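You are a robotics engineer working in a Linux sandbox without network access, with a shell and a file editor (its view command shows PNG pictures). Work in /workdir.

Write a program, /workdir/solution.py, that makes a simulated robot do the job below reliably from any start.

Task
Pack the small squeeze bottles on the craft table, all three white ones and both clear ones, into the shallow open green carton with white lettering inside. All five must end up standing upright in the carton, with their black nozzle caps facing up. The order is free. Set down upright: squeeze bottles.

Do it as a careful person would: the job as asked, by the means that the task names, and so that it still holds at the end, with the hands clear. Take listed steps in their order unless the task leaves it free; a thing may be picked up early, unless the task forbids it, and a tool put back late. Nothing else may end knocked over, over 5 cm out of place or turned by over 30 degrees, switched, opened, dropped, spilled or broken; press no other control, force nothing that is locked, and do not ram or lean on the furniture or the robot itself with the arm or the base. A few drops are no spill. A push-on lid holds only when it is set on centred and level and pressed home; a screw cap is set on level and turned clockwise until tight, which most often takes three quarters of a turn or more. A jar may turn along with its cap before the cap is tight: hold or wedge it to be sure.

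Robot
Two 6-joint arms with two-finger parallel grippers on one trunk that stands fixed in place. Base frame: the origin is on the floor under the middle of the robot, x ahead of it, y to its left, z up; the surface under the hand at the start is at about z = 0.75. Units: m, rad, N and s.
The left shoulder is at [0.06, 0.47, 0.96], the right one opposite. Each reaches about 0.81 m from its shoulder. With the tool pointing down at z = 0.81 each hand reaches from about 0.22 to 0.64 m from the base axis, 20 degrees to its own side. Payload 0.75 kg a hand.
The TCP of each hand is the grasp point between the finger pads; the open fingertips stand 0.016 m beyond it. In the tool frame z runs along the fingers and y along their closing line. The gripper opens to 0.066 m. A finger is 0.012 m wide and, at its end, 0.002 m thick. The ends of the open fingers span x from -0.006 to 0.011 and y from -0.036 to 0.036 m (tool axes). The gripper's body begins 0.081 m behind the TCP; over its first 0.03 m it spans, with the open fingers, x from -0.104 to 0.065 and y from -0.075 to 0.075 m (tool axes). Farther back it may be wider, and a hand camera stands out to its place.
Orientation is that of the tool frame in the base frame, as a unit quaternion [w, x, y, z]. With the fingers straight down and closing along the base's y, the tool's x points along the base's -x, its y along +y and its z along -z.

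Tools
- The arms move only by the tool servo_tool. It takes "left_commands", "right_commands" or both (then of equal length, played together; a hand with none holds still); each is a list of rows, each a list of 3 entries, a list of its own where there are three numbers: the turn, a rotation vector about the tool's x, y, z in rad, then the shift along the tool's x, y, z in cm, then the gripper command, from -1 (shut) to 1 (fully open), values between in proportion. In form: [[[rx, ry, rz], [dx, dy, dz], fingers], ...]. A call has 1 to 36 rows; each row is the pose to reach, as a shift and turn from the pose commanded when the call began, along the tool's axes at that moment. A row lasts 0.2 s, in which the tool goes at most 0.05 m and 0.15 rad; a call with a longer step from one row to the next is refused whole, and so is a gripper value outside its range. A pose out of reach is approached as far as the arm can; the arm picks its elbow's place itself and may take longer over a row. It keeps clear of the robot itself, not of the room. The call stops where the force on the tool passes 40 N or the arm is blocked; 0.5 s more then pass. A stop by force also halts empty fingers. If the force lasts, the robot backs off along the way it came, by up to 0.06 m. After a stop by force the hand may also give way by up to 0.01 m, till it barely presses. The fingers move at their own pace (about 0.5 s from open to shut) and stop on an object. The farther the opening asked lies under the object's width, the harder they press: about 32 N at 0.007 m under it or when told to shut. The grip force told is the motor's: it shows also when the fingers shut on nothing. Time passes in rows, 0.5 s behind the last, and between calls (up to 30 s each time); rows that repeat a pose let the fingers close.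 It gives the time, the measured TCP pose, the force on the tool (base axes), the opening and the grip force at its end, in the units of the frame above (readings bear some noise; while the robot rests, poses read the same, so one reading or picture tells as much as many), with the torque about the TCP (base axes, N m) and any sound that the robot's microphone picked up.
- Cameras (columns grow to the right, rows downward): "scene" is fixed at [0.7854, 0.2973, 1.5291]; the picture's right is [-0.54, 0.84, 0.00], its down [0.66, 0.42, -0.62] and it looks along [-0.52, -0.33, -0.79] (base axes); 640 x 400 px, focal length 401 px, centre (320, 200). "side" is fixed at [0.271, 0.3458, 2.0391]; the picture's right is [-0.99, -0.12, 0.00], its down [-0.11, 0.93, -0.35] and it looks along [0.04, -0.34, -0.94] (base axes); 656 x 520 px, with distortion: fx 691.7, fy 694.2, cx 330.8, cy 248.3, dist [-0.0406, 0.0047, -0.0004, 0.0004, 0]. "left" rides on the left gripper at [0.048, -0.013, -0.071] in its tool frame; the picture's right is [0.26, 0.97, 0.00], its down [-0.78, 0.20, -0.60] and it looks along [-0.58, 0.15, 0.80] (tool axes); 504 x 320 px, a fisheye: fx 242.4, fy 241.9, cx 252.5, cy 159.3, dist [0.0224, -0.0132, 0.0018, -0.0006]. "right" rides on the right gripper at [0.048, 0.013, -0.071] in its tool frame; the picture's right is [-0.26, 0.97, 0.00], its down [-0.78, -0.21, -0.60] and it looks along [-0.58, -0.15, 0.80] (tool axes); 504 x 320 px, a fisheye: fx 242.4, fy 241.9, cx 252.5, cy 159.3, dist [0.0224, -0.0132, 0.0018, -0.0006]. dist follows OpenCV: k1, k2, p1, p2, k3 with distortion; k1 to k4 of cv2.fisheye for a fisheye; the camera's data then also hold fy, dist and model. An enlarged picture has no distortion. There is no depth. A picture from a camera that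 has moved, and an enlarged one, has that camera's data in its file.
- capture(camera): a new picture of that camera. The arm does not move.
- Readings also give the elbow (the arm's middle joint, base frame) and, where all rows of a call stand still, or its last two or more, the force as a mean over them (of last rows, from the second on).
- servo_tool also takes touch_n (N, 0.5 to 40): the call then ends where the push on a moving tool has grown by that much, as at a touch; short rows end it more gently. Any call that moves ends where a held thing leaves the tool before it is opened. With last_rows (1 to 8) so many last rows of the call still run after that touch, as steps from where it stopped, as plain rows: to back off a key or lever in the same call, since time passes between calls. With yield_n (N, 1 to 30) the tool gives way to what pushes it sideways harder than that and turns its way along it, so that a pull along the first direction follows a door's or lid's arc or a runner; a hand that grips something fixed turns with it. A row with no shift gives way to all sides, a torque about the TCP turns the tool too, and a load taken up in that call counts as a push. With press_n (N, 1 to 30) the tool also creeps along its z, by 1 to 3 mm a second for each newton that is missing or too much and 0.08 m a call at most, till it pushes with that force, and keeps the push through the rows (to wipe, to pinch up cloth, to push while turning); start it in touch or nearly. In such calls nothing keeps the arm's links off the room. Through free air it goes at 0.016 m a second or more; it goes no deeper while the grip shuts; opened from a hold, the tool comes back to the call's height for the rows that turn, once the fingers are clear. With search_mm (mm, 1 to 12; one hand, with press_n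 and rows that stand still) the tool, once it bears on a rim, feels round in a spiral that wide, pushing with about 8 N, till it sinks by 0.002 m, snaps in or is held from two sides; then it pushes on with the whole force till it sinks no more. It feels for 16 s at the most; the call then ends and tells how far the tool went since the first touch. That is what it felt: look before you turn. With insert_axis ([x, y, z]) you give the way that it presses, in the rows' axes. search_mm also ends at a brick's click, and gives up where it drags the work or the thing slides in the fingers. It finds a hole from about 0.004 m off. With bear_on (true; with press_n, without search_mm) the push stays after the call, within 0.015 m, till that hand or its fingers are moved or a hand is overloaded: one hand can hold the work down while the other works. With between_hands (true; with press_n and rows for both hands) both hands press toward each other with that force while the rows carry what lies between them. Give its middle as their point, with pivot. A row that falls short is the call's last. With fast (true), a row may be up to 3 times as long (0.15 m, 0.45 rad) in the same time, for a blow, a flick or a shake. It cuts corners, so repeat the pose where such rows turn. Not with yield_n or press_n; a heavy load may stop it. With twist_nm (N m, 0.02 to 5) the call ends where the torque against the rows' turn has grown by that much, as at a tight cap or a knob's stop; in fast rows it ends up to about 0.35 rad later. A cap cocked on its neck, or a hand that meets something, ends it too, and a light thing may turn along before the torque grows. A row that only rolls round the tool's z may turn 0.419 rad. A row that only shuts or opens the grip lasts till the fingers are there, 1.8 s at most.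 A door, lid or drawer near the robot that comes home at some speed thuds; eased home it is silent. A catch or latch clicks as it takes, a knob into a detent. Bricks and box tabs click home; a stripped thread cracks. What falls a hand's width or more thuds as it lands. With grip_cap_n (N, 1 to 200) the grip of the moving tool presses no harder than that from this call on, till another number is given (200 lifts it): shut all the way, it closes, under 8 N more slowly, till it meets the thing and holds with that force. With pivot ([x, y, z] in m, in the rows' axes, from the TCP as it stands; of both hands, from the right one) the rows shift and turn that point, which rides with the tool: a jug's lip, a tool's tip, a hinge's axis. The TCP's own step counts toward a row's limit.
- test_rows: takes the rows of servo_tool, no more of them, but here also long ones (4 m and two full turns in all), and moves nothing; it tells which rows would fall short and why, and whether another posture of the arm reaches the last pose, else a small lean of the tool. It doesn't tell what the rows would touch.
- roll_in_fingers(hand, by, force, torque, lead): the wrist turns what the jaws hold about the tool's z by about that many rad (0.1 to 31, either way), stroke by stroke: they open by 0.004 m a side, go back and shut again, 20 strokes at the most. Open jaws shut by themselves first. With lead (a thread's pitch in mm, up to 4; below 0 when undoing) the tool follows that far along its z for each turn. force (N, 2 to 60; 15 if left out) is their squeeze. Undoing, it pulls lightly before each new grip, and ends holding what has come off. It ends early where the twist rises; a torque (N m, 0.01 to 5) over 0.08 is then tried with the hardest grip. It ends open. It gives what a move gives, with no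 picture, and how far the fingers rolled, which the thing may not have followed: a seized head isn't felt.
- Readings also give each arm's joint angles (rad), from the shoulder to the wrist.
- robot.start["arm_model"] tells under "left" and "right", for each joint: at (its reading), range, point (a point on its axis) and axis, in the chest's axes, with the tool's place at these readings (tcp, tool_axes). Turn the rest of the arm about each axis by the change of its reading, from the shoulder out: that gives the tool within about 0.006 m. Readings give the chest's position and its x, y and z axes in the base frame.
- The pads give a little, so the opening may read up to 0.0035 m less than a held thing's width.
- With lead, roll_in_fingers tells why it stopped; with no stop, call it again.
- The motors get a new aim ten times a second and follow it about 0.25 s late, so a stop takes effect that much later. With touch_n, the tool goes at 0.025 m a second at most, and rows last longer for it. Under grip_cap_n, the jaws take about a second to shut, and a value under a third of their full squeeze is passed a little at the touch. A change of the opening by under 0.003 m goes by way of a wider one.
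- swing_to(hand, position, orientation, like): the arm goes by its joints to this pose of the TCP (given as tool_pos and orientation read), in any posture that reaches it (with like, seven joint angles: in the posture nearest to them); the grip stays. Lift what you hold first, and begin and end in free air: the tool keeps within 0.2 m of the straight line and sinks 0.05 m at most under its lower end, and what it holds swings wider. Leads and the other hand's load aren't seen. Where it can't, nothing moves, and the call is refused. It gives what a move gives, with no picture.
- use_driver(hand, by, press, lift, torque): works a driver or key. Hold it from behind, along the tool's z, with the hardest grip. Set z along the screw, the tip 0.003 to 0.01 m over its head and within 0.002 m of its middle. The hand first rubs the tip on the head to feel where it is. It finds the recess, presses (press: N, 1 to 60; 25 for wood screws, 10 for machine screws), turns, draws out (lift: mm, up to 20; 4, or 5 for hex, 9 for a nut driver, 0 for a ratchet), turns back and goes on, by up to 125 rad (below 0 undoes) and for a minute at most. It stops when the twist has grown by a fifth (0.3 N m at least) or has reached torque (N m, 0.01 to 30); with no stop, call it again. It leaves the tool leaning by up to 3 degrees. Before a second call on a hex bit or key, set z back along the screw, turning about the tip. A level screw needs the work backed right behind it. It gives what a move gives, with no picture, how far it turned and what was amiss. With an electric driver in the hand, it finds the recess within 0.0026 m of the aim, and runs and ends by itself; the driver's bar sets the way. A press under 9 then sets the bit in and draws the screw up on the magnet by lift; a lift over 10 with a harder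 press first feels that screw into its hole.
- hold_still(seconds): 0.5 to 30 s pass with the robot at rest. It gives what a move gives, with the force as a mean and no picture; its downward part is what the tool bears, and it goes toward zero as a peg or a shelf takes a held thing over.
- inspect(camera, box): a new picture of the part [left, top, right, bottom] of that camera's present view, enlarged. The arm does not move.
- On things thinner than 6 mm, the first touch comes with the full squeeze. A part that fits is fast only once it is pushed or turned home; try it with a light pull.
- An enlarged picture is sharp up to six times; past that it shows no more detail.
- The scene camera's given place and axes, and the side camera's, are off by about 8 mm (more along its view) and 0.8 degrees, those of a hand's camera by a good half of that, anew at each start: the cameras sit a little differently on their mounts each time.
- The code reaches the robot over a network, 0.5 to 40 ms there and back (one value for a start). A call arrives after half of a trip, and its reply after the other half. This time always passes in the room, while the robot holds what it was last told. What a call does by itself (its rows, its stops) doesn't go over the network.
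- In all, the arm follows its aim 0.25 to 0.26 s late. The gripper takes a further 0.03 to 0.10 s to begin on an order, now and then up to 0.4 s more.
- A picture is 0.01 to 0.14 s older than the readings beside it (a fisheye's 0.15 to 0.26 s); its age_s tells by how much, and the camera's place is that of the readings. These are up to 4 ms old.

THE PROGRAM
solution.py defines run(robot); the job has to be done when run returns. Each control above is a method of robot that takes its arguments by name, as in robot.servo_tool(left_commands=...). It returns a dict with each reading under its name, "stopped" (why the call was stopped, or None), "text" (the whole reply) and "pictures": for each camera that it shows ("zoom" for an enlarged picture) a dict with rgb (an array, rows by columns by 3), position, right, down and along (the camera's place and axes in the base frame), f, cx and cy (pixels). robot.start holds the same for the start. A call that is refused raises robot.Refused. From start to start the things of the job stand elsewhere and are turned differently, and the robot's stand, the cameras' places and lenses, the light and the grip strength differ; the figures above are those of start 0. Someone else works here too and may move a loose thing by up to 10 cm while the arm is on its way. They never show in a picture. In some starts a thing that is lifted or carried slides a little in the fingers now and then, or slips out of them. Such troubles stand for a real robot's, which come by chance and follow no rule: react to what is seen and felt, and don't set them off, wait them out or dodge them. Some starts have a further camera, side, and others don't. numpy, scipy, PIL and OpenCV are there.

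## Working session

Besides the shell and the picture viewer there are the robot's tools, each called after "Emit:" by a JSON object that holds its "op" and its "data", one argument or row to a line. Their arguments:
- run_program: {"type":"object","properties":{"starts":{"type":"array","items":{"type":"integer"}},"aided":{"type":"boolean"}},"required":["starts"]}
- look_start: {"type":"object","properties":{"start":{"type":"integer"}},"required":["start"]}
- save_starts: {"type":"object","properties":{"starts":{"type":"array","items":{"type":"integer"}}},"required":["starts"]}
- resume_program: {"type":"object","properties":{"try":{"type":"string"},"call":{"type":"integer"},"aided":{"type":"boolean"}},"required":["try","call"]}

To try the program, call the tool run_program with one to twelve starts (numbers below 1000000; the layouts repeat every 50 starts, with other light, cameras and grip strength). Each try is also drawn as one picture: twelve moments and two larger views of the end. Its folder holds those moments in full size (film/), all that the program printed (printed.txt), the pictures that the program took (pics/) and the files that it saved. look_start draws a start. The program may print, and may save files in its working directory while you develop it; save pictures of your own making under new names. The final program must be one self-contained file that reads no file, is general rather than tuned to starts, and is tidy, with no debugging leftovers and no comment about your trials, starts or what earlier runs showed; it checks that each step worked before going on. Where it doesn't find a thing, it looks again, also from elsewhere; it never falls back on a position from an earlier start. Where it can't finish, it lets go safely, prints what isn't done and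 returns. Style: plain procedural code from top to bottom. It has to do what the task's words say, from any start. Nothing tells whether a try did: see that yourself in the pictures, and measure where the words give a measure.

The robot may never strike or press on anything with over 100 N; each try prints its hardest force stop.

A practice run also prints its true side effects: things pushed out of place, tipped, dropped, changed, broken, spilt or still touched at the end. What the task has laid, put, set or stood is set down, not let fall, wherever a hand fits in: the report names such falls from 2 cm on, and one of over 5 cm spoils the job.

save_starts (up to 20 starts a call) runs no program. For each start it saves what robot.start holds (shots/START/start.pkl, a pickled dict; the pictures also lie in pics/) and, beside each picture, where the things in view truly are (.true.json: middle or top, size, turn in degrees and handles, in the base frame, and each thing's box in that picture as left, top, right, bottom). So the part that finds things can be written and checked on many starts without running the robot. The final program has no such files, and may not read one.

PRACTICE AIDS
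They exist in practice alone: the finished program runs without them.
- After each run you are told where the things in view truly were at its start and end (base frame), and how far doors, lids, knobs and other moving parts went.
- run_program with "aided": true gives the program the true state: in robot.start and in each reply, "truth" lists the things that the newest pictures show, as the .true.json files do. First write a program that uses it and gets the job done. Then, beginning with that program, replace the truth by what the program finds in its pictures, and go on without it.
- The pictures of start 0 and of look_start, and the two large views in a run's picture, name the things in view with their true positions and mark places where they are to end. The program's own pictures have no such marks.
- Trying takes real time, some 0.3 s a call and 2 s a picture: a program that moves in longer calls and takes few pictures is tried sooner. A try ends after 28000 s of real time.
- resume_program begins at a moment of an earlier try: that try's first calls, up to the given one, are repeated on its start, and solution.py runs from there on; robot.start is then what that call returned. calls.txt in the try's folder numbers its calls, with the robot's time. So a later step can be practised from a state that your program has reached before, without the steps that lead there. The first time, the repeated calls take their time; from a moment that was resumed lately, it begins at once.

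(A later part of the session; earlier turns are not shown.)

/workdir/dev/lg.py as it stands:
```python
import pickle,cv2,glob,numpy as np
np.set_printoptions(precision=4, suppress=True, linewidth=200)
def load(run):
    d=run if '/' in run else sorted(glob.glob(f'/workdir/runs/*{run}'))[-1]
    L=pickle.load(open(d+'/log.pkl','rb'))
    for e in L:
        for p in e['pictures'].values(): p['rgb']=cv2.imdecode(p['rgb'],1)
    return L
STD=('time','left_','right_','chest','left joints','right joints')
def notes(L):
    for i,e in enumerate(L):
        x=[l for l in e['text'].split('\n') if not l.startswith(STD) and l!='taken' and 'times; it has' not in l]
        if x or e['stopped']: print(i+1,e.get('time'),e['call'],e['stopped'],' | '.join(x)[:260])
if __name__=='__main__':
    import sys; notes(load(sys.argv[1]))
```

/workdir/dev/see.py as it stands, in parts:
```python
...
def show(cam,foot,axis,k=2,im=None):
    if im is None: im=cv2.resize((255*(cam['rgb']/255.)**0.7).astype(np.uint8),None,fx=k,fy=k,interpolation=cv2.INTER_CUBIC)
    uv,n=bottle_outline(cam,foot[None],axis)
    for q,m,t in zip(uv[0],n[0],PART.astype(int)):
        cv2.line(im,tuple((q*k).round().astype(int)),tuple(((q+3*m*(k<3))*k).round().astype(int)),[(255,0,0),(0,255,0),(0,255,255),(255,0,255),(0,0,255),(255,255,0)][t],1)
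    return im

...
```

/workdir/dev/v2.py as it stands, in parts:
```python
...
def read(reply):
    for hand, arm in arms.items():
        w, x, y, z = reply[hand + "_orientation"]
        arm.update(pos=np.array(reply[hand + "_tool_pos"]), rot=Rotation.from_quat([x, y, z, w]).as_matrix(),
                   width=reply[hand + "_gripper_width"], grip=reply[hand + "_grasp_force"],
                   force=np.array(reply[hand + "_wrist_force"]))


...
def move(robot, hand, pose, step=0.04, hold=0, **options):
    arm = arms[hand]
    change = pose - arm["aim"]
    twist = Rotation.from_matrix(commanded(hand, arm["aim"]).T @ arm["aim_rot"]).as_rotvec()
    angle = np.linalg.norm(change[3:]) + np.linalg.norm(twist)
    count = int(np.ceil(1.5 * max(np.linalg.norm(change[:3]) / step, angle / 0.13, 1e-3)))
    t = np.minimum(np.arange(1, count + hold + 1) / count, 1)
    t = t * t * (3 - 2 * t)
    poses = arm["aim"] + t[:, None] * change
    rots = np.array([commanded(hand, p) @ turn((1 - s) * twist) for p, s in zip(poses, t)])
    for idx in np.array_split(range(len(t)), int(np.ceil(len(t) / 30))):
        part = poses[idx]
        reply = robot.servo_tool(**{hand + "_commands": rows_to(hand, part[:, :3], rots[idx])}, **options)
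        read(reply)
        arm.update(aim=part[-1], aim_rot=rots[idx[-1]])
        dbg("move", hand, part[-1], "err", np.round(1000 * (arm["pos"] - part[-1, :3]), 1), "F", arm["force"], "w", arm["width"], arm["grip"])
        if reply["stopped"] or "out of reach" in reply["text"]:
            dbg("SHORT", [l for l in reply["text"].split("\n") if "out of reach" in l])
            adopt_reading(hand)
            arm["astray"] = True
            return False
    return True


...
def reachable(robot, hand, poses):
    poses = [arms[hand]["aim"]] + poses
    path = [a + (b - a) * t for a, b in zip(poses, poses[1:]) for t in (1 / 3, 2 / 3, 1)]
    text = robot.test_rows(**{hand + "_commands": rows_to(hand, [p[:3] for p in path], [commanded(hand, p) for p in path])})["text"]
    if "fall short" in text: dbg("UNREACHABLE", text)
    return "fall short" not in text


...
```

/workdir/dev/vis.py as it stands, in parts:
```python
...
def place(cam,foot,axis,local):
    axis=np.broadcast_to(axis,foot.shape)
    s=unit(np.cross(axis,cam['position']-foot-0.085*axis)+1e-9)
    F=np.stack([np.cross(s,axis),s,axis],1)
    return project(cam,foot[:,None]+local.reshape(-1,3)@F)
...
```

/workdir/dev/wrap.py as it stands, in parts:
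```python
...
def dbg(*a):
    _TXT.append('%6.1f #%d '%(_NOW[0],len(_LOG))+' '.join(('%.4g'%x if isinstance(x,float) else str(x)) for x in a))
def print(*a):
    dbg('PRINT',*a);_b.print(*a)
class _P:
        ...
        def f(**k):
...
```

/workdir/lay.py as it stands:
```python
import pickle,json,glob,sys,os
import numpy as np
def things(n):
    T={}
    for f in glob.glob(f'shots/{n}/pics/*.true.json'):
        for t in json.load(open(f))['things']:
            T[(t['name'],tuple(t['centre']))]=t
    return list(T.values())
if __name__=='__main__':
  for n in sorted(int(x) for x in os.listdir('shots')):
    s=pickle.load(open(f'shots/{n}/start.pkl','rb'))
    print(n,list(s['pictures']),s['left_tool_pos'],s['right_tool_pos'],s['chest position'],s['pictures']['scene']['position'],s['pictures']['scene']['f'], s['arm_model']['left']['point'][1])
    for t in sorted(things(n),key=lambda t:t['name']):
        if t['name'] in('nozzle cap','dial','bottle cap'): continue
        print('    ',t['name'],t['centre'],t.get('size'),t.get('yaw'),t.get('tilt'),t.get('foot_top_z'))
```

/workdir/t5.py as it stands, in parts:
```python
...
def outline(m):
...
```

```bash
cd /workdir && python3 - <<'E'
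import sys,glob;sys.path.insert(0,'dev')
from lg import *
import pickle
for d in sorted(glob.glob('runs/00[2-7]_start*')):
    try: L=pickle.load(open(d+'/log.pkl','rb'))
    except Exception as e: continue
    for i,e in enumerate(L):
        c=e.get('call')
        if e['stopped'] or 'reach' in e['text'] and c!='test_rows' or ('fall short' in e['text']) or c in('swing_to','inspect') or 'zoom' in e.get('pictures',{}):
            x=[l for l in e['text'].split('\n') if not l.startswith(STD)]
            print(d[5:],i+1,c,'|',' / '.join(x)[:330])
            if 'zoom' in e.get('pictures',{}): print({k:(v if k!='rgb' else np.shape(v)) for k,v in e['pictures']['zoom'].items()},e.get('args'))
E
sed -n 135,158p runs/007_start4/dbg.txt | cut -c1-230; ls runs/002_start0/pics | head -30; cat runs/002_start0/pics/*zoom*.json | head -40
```

```text
002_start0 5 None | 2.22 times; it has an f, cx and cy of its own
{'position': array([0.7854, 0.2973, 1.5291]), 'right': array([-0.5361,  0.8442,  0.    ]), 'down': array([ 0.6643,  0.4219, -0.617 ]), 'along': array([-0.5209, -0.3308, -0.787 ]), 'f': 891.0, 'cx': 408.9, 'cy': 177.8, 'age_s': 0.106, 'rgb': (400, 640, 3)} None
002_start0 12 None | 1.53 times; it has an f, cx and cy of its own
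{'position': array([0.2402, 0.3249, 0.9727]), 'right': array([ 0.3629,  0.928 , -0.085 ]), 'down': array([ 0.5801, -0.1536,  0.8   ]), 'along': array([ 0.7293, -0.3395, -0.594 ]), 'f': 371.3, 'cx': 253.1, 'cy': 411.1, 'age_s': 0.205, 'rgb': (504, 504, 3)} None
003_start16 2 None | 2.86 times; it has an f, cx and cy of its own
{'position': array([ 0.7466, -0.5067,  1.3365]), 'right': array([0.7361, 0.6769, 0.    ]), 'down': array([ 0.372 , -0.4046, -0.8354]), 'along': array([-0.5655,  0.6149, -0.5496]), 'f': 1570.0, 'cx': 360.0, 'cy': 342.9, 'age_s': 0.094, 'rgb': (400, 640, 3)} None
003_start16 6 None | 5.87 times; it has an f, cx and cy of its own
{'position': array([ 0.7466, -0.5067,  1.3365]), 'right': array([0.7361, 0.6769, 0.    ]), 'down': array([ 0.372 , -0.4046, -0.8354]), 'along': array([-0.5655,  0.6149, -0.5496]), 'f': 3226.4, 'cx': -146.8, 'cy': -692.5, 'age_s': 0.067, 'rgb': (400, 640, 3)} None
003_start16 7 None | 5.87 times; it has an f, cx and cy of its own
{'position': array([ 0.7466, -0.5067,  1.3365]), 'right': array([0.7361, 0.6769, 0.    ]), 'down': array([ 0.372 , -0.4046, -0.8354]), 'along': array([-0.5655,  0.6149, -0.5496]), 'f': 3226.4, 'cx': -551.9, 'cy': 305.7, 'age_s': 0.077, 'rgb': (400, 640, 3)} None
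003_start16 8 None | 5.87 times; it has an f, cx and cy of its own
{'position': array([ 0.7466, -0.5067,  1.3365]), 'right': array([0.7361, 0.6769, 0.    ]), 'down': array([ 0.372 , -0.4046, -0.8354]), 'along': array([-0.5655,  0.6149, -0.5496]), 'f': 3226.4, 'cx': 892.5, 'cy': -252.1, 'age_s': 0.097, 'rgb': (400, 640, 3)} None
003_start16 9 None | 5.87 times; it has an f, cx and cy of its own
{'position': array([ 0.7466, -0.5067,  1.3365]), 'right': array([0.7361, 0.6769, 0.    ]), 'down': array([ 0.372 , -0.4046, -0.8354]), 'along': array([-0.5655,  0.6149, -0.5496]), 'f': 3226.4, 'cx': -158.5, 'cy': 376.1, 'age_s': 0.05, 'rgb': (400, 640, 3)} None
003_start16 10 None | 5.87 times; it has an f, cx and cy of its own
{'position': array([ 0.7466, -0.5067,  1.3365]), 'right': array([0.7361, 0.6769, 0.    ]), 'down': array([ 0.372 , -0.4046, -0.8354]), 'along': array([-0.5655,  0.6149, -0.5496]), 'f': 3226.4, 'cx': 399.3, 'cy': -498.7, 'age_s': 0.06, 'rgb': (400, 640, 3)} None
003_start16 11 None | 2.50 times; it has an f, cx and cy of its own
{'position': array([ 0.7466, -0.5067,  1.3365]), 'right': array([0.7361, 0.6769, 0.    ]), 'down': array([ 0.372 , -0.4046, -0.8354]), 'along': array([-0.5655,  0.6149, -0.5496]), 'f': 1373.7, 'cx': 47.5, 'cy': -27.5, 'age_s': 0.08, 'rgb': (400, 640, 3)} None
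003_start8 2 None | 2.86 times; it has an f, cx and cy of its own
{'position': array([ 0.6729, -0.4682,  1.496 ]), 'right': array([0.8204, 0.5718, 0.    ]), 'down': array([ 0.3957, -0.5678, -0.7218]), 'along': array([-0.4127,  0.5922, -0.6921]), 'f': 1570.0, 'cx': 514.3, 'cy': 297.1, 'age_s': 0.097, 'rgb': (400, 640, 3)} None
003_start8 6 None | 5.87 times; it has an f, cx and cy of its own
{'position': array([ 0.6729, -0.4682,  1.496 ]), 'right': array([0.8204, 0.5718, 0.    ]), 'down': array([ 0.3957, -0.5678, -0.7218]), 'along': array([-0.4127,  0.5922, -0.6921]), 'f': 3226.4, 'cx': 258.3, 'cy': -475.2, 'age_s': 0.049, 'rgb': (400, 640, 3)} None
003_start8 7 None | 5.87 times; it has an f, cx and cy of its own
{'position': array([ 0.6729, -0.4682,  1.496 ]), 'right': array([0.8204, 0.5718, 0.    ]), 'down': array([ 0.3957, -0.5678, -0.7218]), 'along': array([-0.4127,  0.5922, -0.6921]), 'f': 3226.4, 'cx': -270.1, 'cy': 205.9, 'age_s': 0.069, 'rgb': (400, 640, 3)} None
003_start8 8 None | 5.87 times; it has an f, cx and cy of its own
{'position': array([ 0.6729, -0.4682,  1.496 ]), 'right': array([0.8204, 0.5718, 0.    ]), 'down': array([ 0.3957, -0.5678, -0.7218]), 'along': array([-0.4127,  0.5922, -0.6921]), 'f': 3226.4, 'cx': 722.2, 'cy': -252.1, 'age_s': 0.079, 'rgb': (400, 640, 3)} None
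003_start8 9 None | 5.87 times; it has an f, cx and cy of its own
{'position': array([ 0.6729, -0.4682,  1.496 ]), 'right': array([0.8204, 0.5718, 0.    ]), 'down': array([ 0.3957, -0.5678, -0.7218]), 'along': array([-0.4127,  0.5922, -0.6921]), 'f': 3226.4, 'cx': 88.1, 'cy': 252.8, 'age_s': 0.099, 'rgb': (400, 640, 3)} None
003_start8 10 None | 5.87 times; it has an f, cx and cy of its own
{'position': array([ 0.6729, -0.4682,  1.496 ]), 'right': array([0.8204, 0.5718, 0.    ]), 'down': array([ 0.3957, -0.5678, -0.7218]), 'along': array([-0.4127,  0.5922, -0.6921]), 'f': 3226.4, 'cx': 722.2, 'cy': -545.7, 'age_s': 0.109, 'rgb': (400, 640, 3)} None
003_start8 11 None | 2.50 times; it has an f, cx and cy of its own
{'position': array([ 0.6729, -0.4682,  1.496 ]), 'right': array([0.8204, 0.5718, 0.    ]), 'down': array([ 0.3957, -0.5678, -0.7218]), 'along': array([-0.4127,  0.5922, -0.6921]), 'f': 1373.7, 'cx': -37.5, 'cy': -92.5, 'age_s': 0.063, 'rgb': (400, 640, 3)} None
003_start8 61 None | right hand out of reach, approached as far as the arm can: row 9 (row 9: the arm is stretched; short by 0.026 m and 0.017 rad)
004_start0 54 servo_tool | right hand out of reach, approached as far as the arm can: row 5 (row 5: the arm can't take that pose from this posture; short by 0.003 m and 0.0 rad)
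004_start0 55 servo_tool | right hand out of reach, approached as far as the arm can: row 1 (row 1: the arm can't take that pose from this posture; short by 0.011 m and 0.0 rad)
004_start0 58 servo_tool | right hand out of reach, approached as far as the arm can: row 1 (row 1: the arm can't take that pose from this posture; short by 0.01 m and 0.0 rad)
004_start0 59 servo_tool | right hand out of reach, approached as far as the arm can: row 1 (row 1: the arm can't take that pose from this posture; short by 0.005 m and 0.0 rad)
004_start0 60 servo_tool | right hand out of reach, approached as far as the arm can: row 1 (row 1: the arm can't take that pose from this posture; short by 0.005 m and 0.0 rad)
004_start0 63 servo_tool | right hand out of reach, approached as far as the arm can: row 1 (row 1: the arm can't take that pose from this posture; short by 0.005 m and 0.0 rad)
004_start0 64 servo_tool | right hand out of reach, approached as far as the arm can: row 1 (row 1: the arm can't take that pose from this posture; short by 0.005 m and 0.0 rad)
004_start0 65 servo_tool | right hand out of reach, approached as far as the arm can: row 1 (row 1: the arm can't take that pose from this posture; short by 0.005 m and 0.0 rad)
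004_start0 68 servo_tool | right hand out of reach, approached as far as the arm can: row 1 (row 1: the arm can't take that pose from this posture; short by 0.005 m and 0.0 rad)
004_start0 69 servo_tool | right hand out of reach, approached as far as the arm can: row 1 (row 1: the arm can't take that pose from this posture; short by 0.004 m and 0.0 rad)
004_start0 70 servo_tool | right hand out of reach, approached as far as the arm can: row 1 (row 1: the arm can't take that pose from this posture; short by 0.005 m and 0.0 rad)
004_start0 85 servo_tool | right hand out of reach, approached as far as the arm can: row 5 (row 5: the arm can't take that pose from this posture; short by 0.005 m and 0.0 rad)
004_start0 88 servo_tool | right hand out of reach, approached as far as the arm can: row 1 (row 1: the arm can't take that pose from this posture; short by 0.007 m and 0.0 rad)
004_start0 89 servo_tool | right hand out of reach, approached as far as the arm can: row 1 (row 1: the arm can't take that pose from this posture; short by 0.005 m and 0.0 rad)
004_start0 99 servo_tool | right hand out of reach, approached as far as the arm can: row 6 (row 6: the arm can't take that pose from this posture; short by 0.016 m and 0.0 rad)
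004_start0 102 servo_tool | right hand out of reach, approached as far as the arm can: row 8 (row 8: joint 4, 6 at its end (1 is at the shoulder); short by 0.01 m and 0.017 rad)
007_start12 27 servo_tool | stops so far: 1, the hardest at 40 N / stopped in row 4 (right hand): the force on the tool passed its limit at 40 N (the readings are from after the stop); the commanded pose is now the measured one
007_start12 34 swing_to | stops so far: 1, the hardest at 40 N
007_start4 26 servo_tool | right hand out of reach, approached as far as the arm can: row 18 (row 18: the arm is stretched; short by 0.005 m and 0.017 rad)
007_start4 32 swing_to | 
007_start4 53 servo_tool | stops so far: 1, the hardest at 50 N / stopped in row 1 (left hand): the force on the tool passed its limit at 50 N (the readings are from after the stop); the commanded pose is now the measured one
007_start4 57 swing_to | stops so far: 1, the hardest at 50 N
007_start4 186 servo_tool | right hand out of reach, approached as far as the arm can: row 1 (row 1: the arm can't take that pose from this posture; short by 0.0 m and 0.087 rad) / stops so far: 1, the hardest at 50 N
007_start4 192 swing_to | stops so far: 1, the hardest at 50 N
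 186.9 #170 move right [ 0.5674 -0.0843  0.975   1.4326  0.6283] err [-1.2 -1.5 -9.8] F [-23.9 -14.7  -5.2] w 0.0333 19.3
 186.9 #172 truth [ 0.571  -0.009   1.9722] [([0.544, -0.029, 0.818], 0, 0.774), ([0.585, 0.049, 0.818], 0, 0.774), ([0.566, -0.097, 0.95], 3, 0.905), ([0.384, 0.135, 0.794], 0, 0.75), ([0.563, -0.091, 0.795], 86, 0.769)]
 188.0 #174 held [37.4 -0.6 43.2] [-11.7  -0.5 -27.4] axis [ 0.6673 -0.8178] 0.8146 w 0.0333 footz 0.9082
 188.9 #175 move right [ 0.5672 -0.0819  0.975   1.4326  0.6283] err [-0.6 -0.9 -9.6] F [-25.1 -15.3  -6.3] w 0.0333 19.1
 191.0 #176 move right [ 0.5672 -0.0819  0.8509  1.4326  0.6283] err [ 5.9  1.4 19.1] F [ 8.7  1.8 17.3] w 0.0333 19.1
 191.9 #177 move right [ 0.5612 -0.0832  0.8319  1.4326  0.6283] err [ 4.3  3.7 18. ] F [ 7.6  3.9 15.9] w 0.0315 13
 192.9 #179 held [35.2 -5.8 50. ] [ -2.6  -9.1 -27.1] axis [ -0.6923 -11.5315] 0.2227 w 0.0308 footz 0.7882
 194.0 #180 move right [ 0.5612 -0.0832  0.8249  1.4326  0.6283] err [ 6.2  4.5 23.8] F [ 6.3  2.7 17.7] w 0.0309 18.2
 194.0 #180 down 0.5 foot [ 0.5733 -0.0786  0.7875]
 195.0 #181 move right [ 0.5612 -0.0832  0.8179  1.4326  0.6283] err [ 6.   5.7 25.2] F [ 3.8  2.  17.1] w 0.0303 15.9
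 195.0 #181 down 5.6 foot [ 0.5731 -0.0774  0.7819]
 195.9 #182 move right [ 0.5612 -0.0832  0.8109  1.4326  0.6283] err [ 6.4  6.3 28.1] F [ 2.1  0.6 18.5] w 0.0296 18.3
 195.9 #182 down 4.1 foot [ 0.5735 -0.0768  0.7778]
 196.8 #183 move right [ 0.5612 -0.0832  0.8039  1.4326  0.6283] err [ 7.2  6.4 28.9] F [-2.7 -3.4 19.5] w 0.0304 19.9
 196.8 #183 down 6.2 foot [ 0.5743 -0.0767  0.7716]
 198.3 #184 move right [ 0.5612 -0.0832  0.7969  1.4326  0.6283] err [ 6.9  7.5 27.5] F [ 0.  -1.2 19.2] w 0.0292 19.4
 198.3 #184 down 8.4 foot [ 0.574  -0.0756  0.7632]
 199.2 #185 move right [ 0.5612 -0.0832  0.7899  1.4326  0.6283] err [ 7.8  7.8 34.1] F [ 3.5  1.  24.2] w 0.0292 18.2
 199.2 #185 down 0.4 foot [ 0.5749 -0.0753  0.7628]
 200.9 #186 move right [ 0.5612 -0.0832  0.7899  1.4326  0.6283] err [ 7.8  7.6 35. ] F [-4.  -2.  -0.1] w 0.0479 0
 200.9 #186 SHORT ["right hand out of reach, approached as far as the arm can: row 1 (row 1: the arm can't take that pose from this posture; short by 0.0 m and 0.087 rad)"]
 203.7 #187 move right [ 0.5577 -0.1496  0.94    1.4326  0.6283] err [-15.6  -8.2 -64. ] F [15.7  8.6 -6.9] w 0.0479 0.1
 205.7 #190 move right [ 0.5577 -0.1496  0.975   1.4326  0.6283] err [-16.2  -9.6 -67.1] F [ 0.7  0.3 -8. ] w 0.0479 0
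 210.0 #191 move right [ 0.2801 -0.4699  1.06    0.      0.    ] err [-14.2  -7.5 -52.5] F [11.4  0.1 -0.4] w 0.0664 0
000_left.json
000_left.png
000_right.json
000_right.png
000_scene.json
000_scene.png
000_side.json
000_side.png
004_scene.json
004_scene.png
005_zoom.json
005_zoom.png
014_zoom.json
014_zoom.png
{"position": [0.7854, 0.2973, 1.5291], "right": [-0.5361, 0.8442, 0.0], "down": [0.6643, 0.4219, -0.617], "along": [-0.5209, -0.3308, -0.787], "f": 891.0, "cx": 408.9, "cy": 177.8, "age_s": 0.106}{"position": [0.2402, 0.3249, 0.9727], "right": [0.3629, 0.928, -0.085], "down": [0.5801, -0.1536, 0.8], "along": [0.7293, -0.3395, -0.594], "f": 371.3, "cx": 253.1, "cy": 411.1, "age_s": 0.205}
```

```bash
cd /workdir && cat > dev/v3.py <<'E'
"""Packs the five squeeze bottles upright into the shallow green carton.

A fixed camera maps the table before every step, which also checks the step before. The hand cameras guide
each grasp and set-down. A pose is [x, y, z, heading, bank, tilt]; a bottle is a pair (foot, axis).
"""
import functools
import itertools

import cv2
import numpy as np
from scipy import ndimage
from scipy.optimize import least_squares
from scipy.spatial.transform import Rotation

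UP = np.array([0.0, 0.0, 1.0])
HANDS = ("left", "right")
BOTTLES = 5
ROUNDS = 30

# Heights and sizes of the table, the carton (half length, half width) and a bottle.
TABLE, FLOOR, RIM = 0.75, 0.774, 0.786
CARTON = np.array([0.109, 0.0735])
RADIUS, MIDDLE, COLLAR = 0.018, 0.05, 0.086

# The arm, its finger openings and the choices open to the planner.
LINK, WRIST, SPAN = 0.303, 0.2, 0.588
TRAVEL, STAND_OFF = 0.985, 0.925
SHUT, LOOSE, WIDE, FULL = 0.0, 0.048, 0.06, 0.066
TILTS = np.radians([0, 10, 20, 28, 36, 45, 55, 65])
SPINS = np.radians(np.arange(-180, 180, 15))
SLOTS = np.array(list(itertools.product(np.linspace(-0.069, 0.069, 7), (-0.033, 0, 0.033))))
LOOKOUTS = np.array([(x, y, TABLE) for y in (0.1, -0.1, 0.34, -0.34) for x in (0.32, 0.56)])

# A bottle's silhouette (radius, height, rounding, slope, part) and the two rims of its black cap.
LOWER, CAP, UPPER, NOZZLE, BODY = range(5)
PROFILE = [(11.5, 81, 0, 0, CAP), (11.5, 85, 0, 0, CAP), (11.5, 89, 0, 0, CAP), (11.5, 90, 4.4, 30, CAP),
           (11.5, 90, 4.4, 50, CAP), (5.3, 104, 0, 8, NOZZLE), (4.8, 110, 0, 8, NOZZLE), (3.2, 117, 0, 12, NOZZLE),
           (18, 65, 13, 15, BODY), *[(18, z, 0, 0, BODY) for z in (8, 20, 32, 44, 54, 62)],
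           *[(18, 2.2, 2.2, slope, BODY) for slope in (-30, -55, -78)]]
CONTOUR = np.array([(r / 1e3, z / 1e3, rounding / 1e3, np.radians(90 + side * (slope - 90)), part)
                    for r, z, rounding, slope, part in PROFILE for side in (1, -1)]).T
ARCS = np.array([(0.01135, 0.078, np.radians(a), 1, LOWER) for a in range(-66, 67, 22)]
                + [(0.0069, 0.0945, np.radians(a), -1, UPPER) for a in range(-50, 51, 25)]).T
PART = np.r_[CONTOUR[4], ARCS[4]]

# Points along the carton's walls, and the way that each wall faces.
WALLS, FACING = np.array([(n + t * n[::-1], n) for n in np.array([(1, 0), (-1, 0), (0, 1), (0, -1)])
                          for t in np.linspace(-0.92, 0.92, 10 if n[0] else 14)]).transpose(1, 0, 2)

# Scores that a fitted outline needs.
SURE, LIKELY, FAINT = 0.72, 0.6, 0.42

arms = {}


# ---------------------------------------------------------------- geometry

def length(v):
    return np.linalg.norm(v, axis=-1)


def unit(v):
    return v / (length(v)[..., None] + 1e-12)


def angle(a, b):
    return np.arccos(np.clip((a * b).sum(-1), -1, 1))


def turn(vector):
    return Rotation.from_rotvec(vector).as_matrix()


def turn_between(a, b):
    return turn(unit(np.cross(a, b)) * angle(a, b))


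def mesh(*axes):
    return np.stack(np.meshgrid(*axes, indexing="ij"), -1).reshape(-1, len(axes))


def in_carton(carton, local):
    return np.r_[carton[:2], FLOOR] + local @ turn(carton[2] * UP)[:, :2].T


def beyond_walls(carton, points):
    return np.abs((points[..., :2] - carton[:2]) @ turn(carton[2] * UP)[:2, :2]) - CARTON


def upright(bottle):
    return bottle[1][2] > 0.9


def packed(bottle):
    return upright(bottle) and bottle[0][2] > (TABLE + FLOOR) / 2


def middle(bottle):
    return bottle[0] + MIDDLE * bottle[1]


def apart(a, b):
    return length((middle(a) - middle(b))[:2])


# ---------------------------------------------------------------- pictures

def project(cam, points):
    d = points - cam["position"]
    x, y, z = d @ cam["right"], d @ cam["down"], d @ cam["along"]
    k = cam.get("dist")
    if cam.get("model") == "fisheye":
        r = np.hypot(x, y) + 1e-9
        t = np.arctan2(r, z)
        q = t * t
        s = t * (1 + q * (k[0] + q * (k[1] + q * (k[2] + q * k[3])))) / r
        x, y = x * s, y * s
    else:
        x, y = x / np.maximum(z, 1e-3), y / np.maximum(z, 1e-3)
        if k is not None:
            q = x * x + y * y
            s = 1 + q * (k[0] + q * (k[1] + q * k[4]))
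            x, y = (x * s + 2 * k[2] * x * y + k[3] * (q + 2 * x * x),
                    y * s + 2 * k[3] * x * y + k[2] * (q + 2 * y * y))
    return np.stack([cam["cx"] + cam["f"] * x, cam["cy"] + cam.get("fy", cam["f"]) * y], -1)


def carried(cam, position, rot=np.eye(3)):
    return dict(cam, position=position + rot @ cam["position"], **{k: rot @ cam[k] for k in ("right", "down", "along")})


def develop(picture):
    """Adds the maps that outlines are matched against: brightness, greenness and edge direction."""
    rgb = cv2.GaussianBlur(picture["rgb"].astype(np.float32), (0, 0), 0.6)
    grey = rgb.mean(2)
    exposure = float(np.percentile(grey, 75))
    dy, dx = np.gradient(rgb, axis=(0, 1))
    flow = cv2.GaussianBlur(np.stack([dx * dx - dy * dy, 2 * dx * dy, dx * dx + dy * dy], 2).sum(3), (0, 0), 0.7)
    return dict(picture, colour=rgb, light=np.log(grey + 15), bright=np.clip(5 * grey / exposure - 2, 0, 1),
                green=100 * (rgb[..., 1] - rgb[..., 0]) / exposure, flow=flow[..., :2] / (flow[..., 2:] + 12))


def sample(image, pixels):
    grid = pixels.astype(np.float32) - 0.5
    return np.concatenate([cv2.remap(image, grid[i:i + 30000], None, cv2.INTER_LINEAR, borderValue=(np.nan,) * 3)
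                           for i in range(0, len(grid), 30000)])


def contrast(image, pixels, normals, reach):
    return np.nan_to_num(sample(image, pixels + reach * normals) - sample(image, pixels - reach * normals))


def climb(score, x, steps, rounds):
    """Pattern search for the highest score, halving the steps each round."""
    ways = mesh(*[(0, -step, step) for step in steps])
    for _ in range(rounds):
        for _ in range(8):
            best = score(x + ways).argmax()
            x = x + ways[best]
            if best == 0:
                break
        ways = ways / 2
    return x


def snap(outline, strength, x, prior, reaches):
    """Pulls an outline onto the strongest edges within each reach (pixels) in turn."""
    for reach in reaches:
        pixels, normals = outline(x[None])
        across = np.arange(-reach, reach + 0.01, 0.25)
        found = strength(pixels + across[:, None, None] * normals, normals, 1)
        best = across[found.argmax(0)]
        weight = np.clip(found.max(0), 0, 1) * (np.abs(best) < reach)
        edges = pixels + best[:, None] * normals

        def misfit(x):
            off = np.nan_to_num(((outline(x[None])[0] - edges) * normals).sum(-1)[0]) / (0.25 * reach)
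            return np.r_[weight * off * (1 + off ** 2) ** -0.4, prior(x[None])[0]]

        x = least_squares(misfit, x, x_scale=0.01, max_nfev=8).x
    return x


def mount_shift(cam):
    """How far a hand camera (given in tool axes) sits off its stated place, from the open fingers' outline."""
    corners = np.array([[0.0122, 0.0477, -0.0086], [0.0082, 0.0334, 0.0164],
                        [-0.0019, 0.0332, 0.0164], [-0.0139, 0.0363, -0.0186]])
    points, ahead = [], []
    for side, (i, count) in itertools.product((-1, 1), enumerate((8, 3, 8))):
        a, b = corners[i] * [1, side, 1], corners[i + 1] * [1, side, 1]
        points += [a + (b - a) * (k + 0.5) / count for k in range(count)]
        ahead += [side * unit(b - a) * 0.001] * count
    points = np.array(points)
    outward = unit(project(cam, points + ahead) - project(cam, points))[:, ::-1] * [-1, 1]

    def score(shifts, reach):
        return np.tanh(contrast(cam["light"], project(cam, points - shifts[:, None]), outward, reach)).mean(1)

    grid = mesh(*[np.arange(-0.014, 0.0141, 0.002)] * 3)
    return climb(lambda x: score(x, 1.2), grid[score(grid, 3).argmax()], [0.001] * 3, 4)


# ---------------------------------------------------------------- bottles in a picture

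def bottle_outline(cam, feet, axes):
    """Pixels and outward normals of the outlines that bottles in these poses would show."""
    axes = np.broadcast_to(axes, feet.shape)
    eye = cam["position"] - feet
    height = (eye * axes).sum(1, keepdims=True)
    front = eye - height * axes
    away = length(front)[:, None] + 1e-6
    frame = np.stack([front / away, np.cross(axes, front / away), axes], 1)
    r, z, rounding, slope, _ = CONTOUR
    rise = np.arctan2(height - z, away)
    forward = np.minimum(r / away, 1) * (np.cos(slope) * np.cos(rise)) ** 2 - np.sin(slope) * np.sin(rise)
    normals = np.stack(np.broadcast_arrays(forward, np.cos(slope), np.sin(slope) * np.cos(rise)), -1)
    points = z[:, None] * UP + (r - rounding)[:, None] * unit(normals * [1, 1, 0]) + rounding[:, None] * normals
    r, z, a, sign, _ = ARCS
    out = sign[:, None] * unit(np.stack([(height - z) * np.cos(a), (height - z) * np.sin(a), r - away * np.cos(a)], -1))
    rims = np.broadcast_to(np.stack([r * np.cos(a), r * np.sin(a), z], -1), out.shape)
    points = feet[:, None] + np.concatenate([points, rims], 1) @ frame
    pixels = project(cam, points)
    return pixels, unit(project(cam, points + 0.001 * np.concatenate([normals, out], 1) @ frame) - pixels)


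def edge_reach(cam, points):
    return np.clip(0.002 * cam["f"] / length(cam["position"] - points), 1, 3.5)


def bottle_score(cam, feet, axes):
    """Near 1 where a dark cap lies between a lighter nozzle and body, with edges running along the outline."""
    pixels, normals = bottle_outline(cam, feet, axes)
    step = np.tanh(2 * contrast(cam["light"], pixels, normals, edge_reach(cam, feet + COLLAR * axes)[:, None, None]))
    flow, (nx, ny) = np.nan_to_num(sample(cam["flow"], pixels)), np.moveaxis(normals, -1, 0)
    along = flow[..., 0] * (nx * nx - ny * ny) + 2 * flow[..., 1] * nx * ny
    lower, sides, upper = (step[:, PART == part].mean(1) for part in (LOWER, CAP, UPPER))
    return (0.15 * (lower + sides + upper + np.minimum(lower, upper))
            + sum(weight * along[:, PART == part].mean(1) for part, weight in ((CAP, 0.1), (NOZZLE, 0.05), (BODY, 0.25))))


def bottle_edges(cam, pixels, normals, reach):
    step = contrast(cam["colour"], pixels, normals, reach)
    return np.where(PART < NOZZLE, step.mean(-1), length(step) / 1.7) / 20


def fit_bottle(cam, bottle, prior):
    """The best fitting bottle near a guess, and its score. The prior gives misfits in standard deviations."""
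    foot, axis = bottle
    collar = foot + COLLAR * axis
    view = unit(cam["position"] - collar)
    side = unit(np.cross(axis, view))

    def pose(x):
        axes = unit(axis + x[:, 3:] @ [side, np.cross(side, axis)])
        return collar + x[:, :3] @ [side, np.cross(view, side), view] - COLLAR * axes, axes

    x = climb(lambda x: bottle_score(cam, *pose(x)) - 0.004 * (prior(*pose(x)) ** 2).sum(1), np.zeros(5),
              [0.0015, 0.0015, 0.04 * length(cam["position"] - collar), 0.05, 0.05], 2)
    x = snap(lambda x: bottle_outline(cam, *pose(x)), functools.partial(bottle_edges, cam), x,
             lambda x: prior(*pose(x)), (edge_reach(cam, collar) + 1, 2, 1.5))
    feet, axes = pose(x[None])
    return (feet[0], axes[0]), bottle_score(cam, feet, axes)[0]


def standing(pivot, level, lean, drop):
    """Prior for a bottle that stands on a level, seen by a camera that may be turned a little about the pivot."""
    return lambda feet, axes: np.c_[axes[:, :2] / lean, (((feet - pivot) * axes).sum(1) + pivot[2] - level) / drop]


def bottles_near(cam, bottle, radius, rise, prior, count):
    """Fits from the best few places around a guess, the best first."""
    foot, axis = bottle
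    steps = np.arange(-radius, radius + 1e-4, 0.002)
    feet = foot + mesh(steps, steps, (-rise, 0, rise)) @ turn_between(UP, axis).T
    scores = bottle_score(cam, feet, axis)
    pixels = project(cam, feet + COLLAR * axis)
    fits = []
    for _ in range(count):
        best = scores.argmax()
        fits.append(fit_bottle(cam, (feet[best], axis), prior))
        scores[length(pixels - pixels[best]) < 4 * edge_reach(cam, feet[best] + COLLAR * axis)] = -1
    return sorted(fits, key=lambda fit: -fit[1])


def find_standing(cam, carton):
    """Fits of everything like a bottle standing in the carton or on the table, the best first."""
    xs, ys = np.arange(0.12, 0.82, 0.0025), np.arange(-0.62, 0.62, 0.0025)
    feet = mesh(xs, ys, [FLOOR])
    sight = feet + COLLAR * UP - cam["position"]
    outside = beyond_walls(carton, feet).max(1) > -0.014
    feet[outside] += sight[outside] * (TABLE - FLOOR) / sight[outside, 2:]
    toward = unit(-sight * [1, 1, 0])
    cap, nozzle, shoulder = sample(cam["light"], project(cam, np.stack(
        [feet + r * toward + z * UP for r, z in ((0.011, 0.087), (0.004, 0.1), (0.017, 0.069))], 1))).T
    dark = (nozzle - cap > 0.1) & (shoulder - cap > 0.2) & (length(sight) < cam["range"])
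    if not dark.any():
        return []
    scores = np.zeros(len(feet))
    scores[dark] = bottle_score(cam, feet[dark], UP)
    peaks = np.flatnonzero((scores == ndimage.maximum_filter(scores.reshape(len(xs), -1), 9).ravel()) & (scores > 0.36))
    fits = [fit_bottle(cam, (feet[i], UP), standing(feet[i], feet[i, 2], cam["lean"], 0.1 * cam["lean"]))
            for i in peaks[np.argsort(-scores[peaks])[:10]]]
    return sorted([((foot, UP), score) for (foot, _), score in fits], key=lambda fit: -fit[1])


# ---------------------------------------------------------------- the carton in a picture

def carton_outline(cam, carton, pivot, x):
    """Silhouettes of a carton (x, y, yaw) shifted by x[:, :3], with the camera turned about the pivot by x[:, 3:]."""
    rot = turn(x[:, 3:])
    frame = turn(carton[2] * UP).T @ rot
    centre = pivot + (np.r_[carton[:2], TABLE] + x[:, :3] - pivot)[:, None] @ rot
    eye = (cam["position"] - centre) @ frame.transpose(0, 2, 1)
    near = ((eye[..., :2] - WALLS * CARTON) * FACING).sum(-1) > 0
    points = centre + WALLS * CARTON @ frame[:, :2] + np.where(near, 0, RIM - TABLE)[..., None] * frame[:, 2:]
    pixels = project(cam, points)
    along = unit(project(cam, points + 0.001 * FACING[:, ::-1] * [-1, 1] @ frame[:, :2]) - pixels)
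    return pixels, along[..., ::-1] * [-1, 1]


def carton_edges(cam, pixels, normals, reach):
    table = np.nan_to_num(sample(cam["bright"], pixels + (reach + 1) * normals))
    return -contrast(cam["green"], pixels, normals, reach) * table / 15


def carton_score(cam, carton, pivot=TABLE * UP, x=np.zeros((1, 6)), reach=2):
    return np.tanh(carton_edges(cam, *carton_outline(cam, carton, pivot, x), reach) / 1.5).mean(1)


def fit_carton(cam, carton, pivot, spread, grid):
    """The best x for carton_outline, from a grid of guesses and with these standard deviations, and its score."""
    reach = np.clip(0.005 * cam["f"] / length(cam["position"] - np.r_[carton[:2], FLOOR]), 2, 8)

    def score(x, reach):
        return carton_score(cam, carton, pivot, x, reach) - 0.003 * ((x / spread) ** 2).sum(1)

    x = climb(lambda x: score(x, 0.6 * reach), grid[score(grid, reach).argmax()],
              np.minimum(spread, [0.003] * 3 + [0.02] * 3), 2)
    x = snap(functools.partial(carton_outline, cam, carton, pivot), functools.partial(carton_edges, cam), x,
             lambda x: x / spread, (reach, 0.5 * reach + 1, 2))
    return x, carton_score(cam, carton, pivot, x[None])[0]


def find_carton(cam):
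    """Tries the carton's outline all around the green parts of the table, since glare may whiten half of it."""
    xs, ys = np.arange(0.2, 0.8, 0.008), np.arange(-0.45, 0.45, 0.008)
    centres = mesh(xs, ys, [FLOOR])
    ring = np.array([turn(a * UP)[0] * r for a in np.arange(0, 6.2, 0.4) for r in (0.03, 0.06)])
    green = (sample(cam["green"], project(cam, centres[:, None] + ring)) > 6).mean(1)
    seeds = (green > 0.6 * green.max()).reshape(len(xs), -1)
    centres = centres[ndimage.binary_dilation(seeds, iterations=10).ravel()]
    if not len(centres):
        return np.zeros(3), 0
    yaws = np.radians(range(0, 180, 6))
    scores = [carton_score(cam, np.r_[0, 0, yaw], x=np.c_[centres[:, :2], np.zeros((len(centres), 4))], reach=3) for yaw in yaws]
    i, j = np.unravel_index(np.argmax(scores), np.shape(scores))
    x, score = fit_carton(cam, np.r_[centres[j, :2], yaws[i]], np.r_[centres[j, :2], TABLE],
                          np.array([0.05, 0.05, 0.015, 1e-4, 1e-4, 0.3]), np.zeros((1, 6)))
    return np.r_[centres[j, :2] + x[:2] @ turn(x[5] * UP)[:2, :2], yaws[i] - x[5]], score


# ---------------------------------------------------------------- moving an arm

def read(reply):
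    for hand, arm in arms.items():
        w, x, y, z = reply[hand + "_orientation"]
        arm.update(pos=np.array(reply[hand + "_tool_pos"]), rot=Rotation.from_quat([x, y, z, w]).as_matrix(),
                   width=reply[hand + "_gripper_width"])


def set_up(robot):
    """Per arm: 'offset' leads from the map to its readings, 'skew' from its read attitude to the true one."""
    for hand in HANDS:
        shoulder = np.add(robot.start["arm_model"][hand]["point"][1], robot.start["chest position"])
        arms[hand] = dict(shoulder=shoulder, offset=np.zeros(3), skew=np.eye(3), aligned_on=None,
                          opening=FULL, load=None, astray=False, parked=False, failures=[])
    read(robot.start)
    for hand, arm in arms.items():
        cam = carried(develop(robot.start["pictures"][hand]), -arm["rot"].T @ arm["pos"], arm["rot"].T)
        cam = carried(cam, mount_shift(cam))
        arm.update(aim=(arm["pos"], arm["rot"]), mount={k: cam[k] for k in ("position", "right", "down", "along")})


def attitude(poses):
    rots = Rotation.from_euler("ZXY", poses[..., 3:].reshape(-1, 3) * [1, 1, -1]).as_matrix() * [-1, 1, -1]
    return rots.reshape(poses.shape[:-1] + (3, 3))


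def bearing(hand, points):
    out = points[..., :2] - arms[hand]["shoulder"][:2]
    return np.arctan2(out[..., 1], out[..., 0])


def pose_of(hand, points, rots):
    swerve = (np.arctan2(-rots[..., 0, 1], rots[..., 1, 1]) - bearing(hand, points) + np.pi) % (2 * np.pi) - np.pi
    angles = [bearing(hand, points) + swerve, np.arcsin(np.clip(rots[..., 2, 1], -1, 1)),
              np.arctan2(-rots[..., 2, 0], -rots[..., 2, 2])]
    return np.concatenate([points, np.stack(angles, -1)], -1)


def aim(hand):
    position, rot = arms[hand]["aim"]
    return pose_of(hand, position, rot @ arms[hand]["skew"])


def shifted(poses, shift):
    return np.concatenate([poses[..., :3] + shift, poses[..., 3:]], -1)


def at_height(poses, z):
    return shifted(poses, (z - poses[..., 2:3]) * UP)


def backed(poses, distance):
    return shifted(poses, -distance * attitude(poses)[..., 2])


def stand_off(poses):
    steepness = np.maximum(-attitude(poses)[..., 2:, 2], 0.1)
    return backed(poses, np.clip((STAND_OFF - poses[..., 2:3]) / steepness, 0, 0.2))


def beside(hand, swing):
    """A pose close to the shoulder, swung outward by this angle."""
    shoulder = arms[hand]["shoulder"]
    heading = swing * np.sign(shoulder[1])
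    return np.r_[shoulder + turn(heading * UP) @ [0.23, 0, 0.1], heading, 0, 0]


def rows(hand, path):
    arm = arms[hand]
    start, axes = arm["aim"]
    turns = Rotation.from_matrix(axes.T @ attitude(path) @ arm["skew"].T).as_rotvec()
    return {hand + "_commands": [[rotation.tolist(), shift.tolist(), 2 * arm["opening"] / FULL - 1]
                                 for rotation, shift in zip(turns, 100 * (path[:, :3] - start) @ axes)]}


def move(robot, hand, pose, step=0.04, hold=0, **options):
    """Goes straight to a pose, easing in and out. False if the robot stopped the move."""
    arm, start = arms[hand], aim(hand)
    change = pose - start
    count = int(np.ceil(1.5 * max(length(change[:3]) / step, np.abs(change[3:]).sum() / 0.145, 1e-3)))
    t = np.minimum(np.arange(1, count + hold + 1) / count, 1)
    arm["parked"] = False
    for path in np.array_split(start + (t * t * (3 - 2 * t))[:, None] * change, int(np.ceil(len(t) / 36))):
        reply = robot.servo_tool(**rows(hand, path), **options)
        read(reply)
        dbg("move", hand, path[-1], "err", np.round(1000 * (arm["pos"] - path[-1, :3]), 1), "F", reply[hand + "_wrist_force"], "w", arm["width"], [l for l in reply["text"].split("\n") if "out of reach" in l] or "")
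        arm["aim"] = path[-1, :3], attitude(path[-1]) @ arm["skew"].T
        arm["astray"] |= "out of reach" in reply["text"]
        if reply["stopped"]:
            arm.update(aim=(arm["pos"], arm["rot"]), astray=True)
            return False
    return True


def settle(robot, hand, pose, tolerance):
    """Goes to a pose and makes up for how far the soft arm trails. False if it is held back."""
    arm = arms[hand]
    for _ in range(3):
        lag = arm["aim"][0] - arm["pos"] if length(pose[:3] - arm["pos"]) < 0.06 else -0.005 * UP
        if not move(robot, hand, shifted(pose, np.clip(lag, -0.015, 0.015)), 0.025):
            return False
        if length(pose[:3] - arm["pos"]) < tolerance:
            break
    return length(pose[:3] - arm["pos"]) < tolerance + 0.006


def fingers(robot, hand, opening):
    arms[hand]["opening"] = opening
    return move(robot, hand, aim(hand), hold=5 if opening == SHUT else 3, grip_cap_n=20)


def holding(hand):
    arm = arms[hand]
    if arm["width"] < RADIUS:
        arm["load"] = None
    return arm["load"] is not None


def set_out(robot, hand, pose):
    """From the parking place to a pose, coming down to it from above all the bottles."""
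    return all(move(robot, hand, point, 0.048) for point in (beside(hand, 0), at_height(pose, max(pose[2], TRAVEL)), pose))


def park(robot, hand):
    """Backs out, rises and swings aside, out of the cameras' way. A bottle in the hand stays there."""
    arm = arms[hand]
    if arm["parked"]:
        return
    if aim(hand)[2] < STAND_OFF - 0.01 and not holding(hand):
        move(robot, hand, shifted(stand_off(aim(hand)), 0.015 * UP), 0.02)
    for _ in range(3):
        if aim(hand)[2] >= TRAVEL or move(robot, hand, at_height(aim(hand), TRAVEL + 0.015)):
            break
    if not holding(hand):
        arm["opening"] = FULL
    ready = beside(hand, 0)
    move(robot, hand, ready, 0.048)
    if arm["astray"]:
        x, y, z, w = Rotation.from_matrix(attitude(ready) @ arm["skew"].T).as_quat()
        read(robot.swing_to(hand=hand, position=ready[:3].tolist(), orientation=[w, x, y, z], like=[0, -0.4, 0, 2, 0, 1.5, 0]))
        arm.update(aim=(ready[:3], attitude(ready) @ arm["skew"].T), astray=False)
    arm["parked"] = move(robot, hand, beside(hand, 1.05), 0.048)


# ---------------------------------------------------------------- what an arm can do, and at what cost

def strain(hand, poses):
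    """Cost of the arm's posture at each pose: infinite near full stretch, a straight wrist or a joint's end."""
    rot = attitude(poses) @ arms[hand]["skew"].T
    wrist = poses[..., :3] - WRIST * rot[..., 2] - arms[hand]["shoulder"]
    span, out, side = length(wrist), unit(wrist), unit(np.cross(UP, wrist))
    slope = np.arccos(np.minimum(span / (2 * LINK), 1))[..., None]
    forearm = out * np.cos(slope) - np.cross(out, side) * np.sin(slope)
    hinge = unit(np.cross(forearm, rot[..., 2]))
    bend, roll, spin = angle(forearm, rot[..., 2]), angle(hinge, side), angle(hinge, rot[..., 1])
    possible = (length(wrist[..., :2]) > 0.1) & (span < SPAN) & (bend > 0.25) & (bend < 2.1) & (roll < 2.2) & (spin < 2.8)
    cost = (np.maximum(span - 0.565, 0) / 0.02) ** 2 + (np.maximum(0.55 - bend, 0) / 0.2) ** 2 + (roll / 1.7) ** 4
    return np.where(possible, cost, np.inf)


def gripper_balls(hand, opening):
    """Balls (x, y, z, radius in tool axes) that cover the fingers, their rail, the camera and the wrist."""
    balls = []
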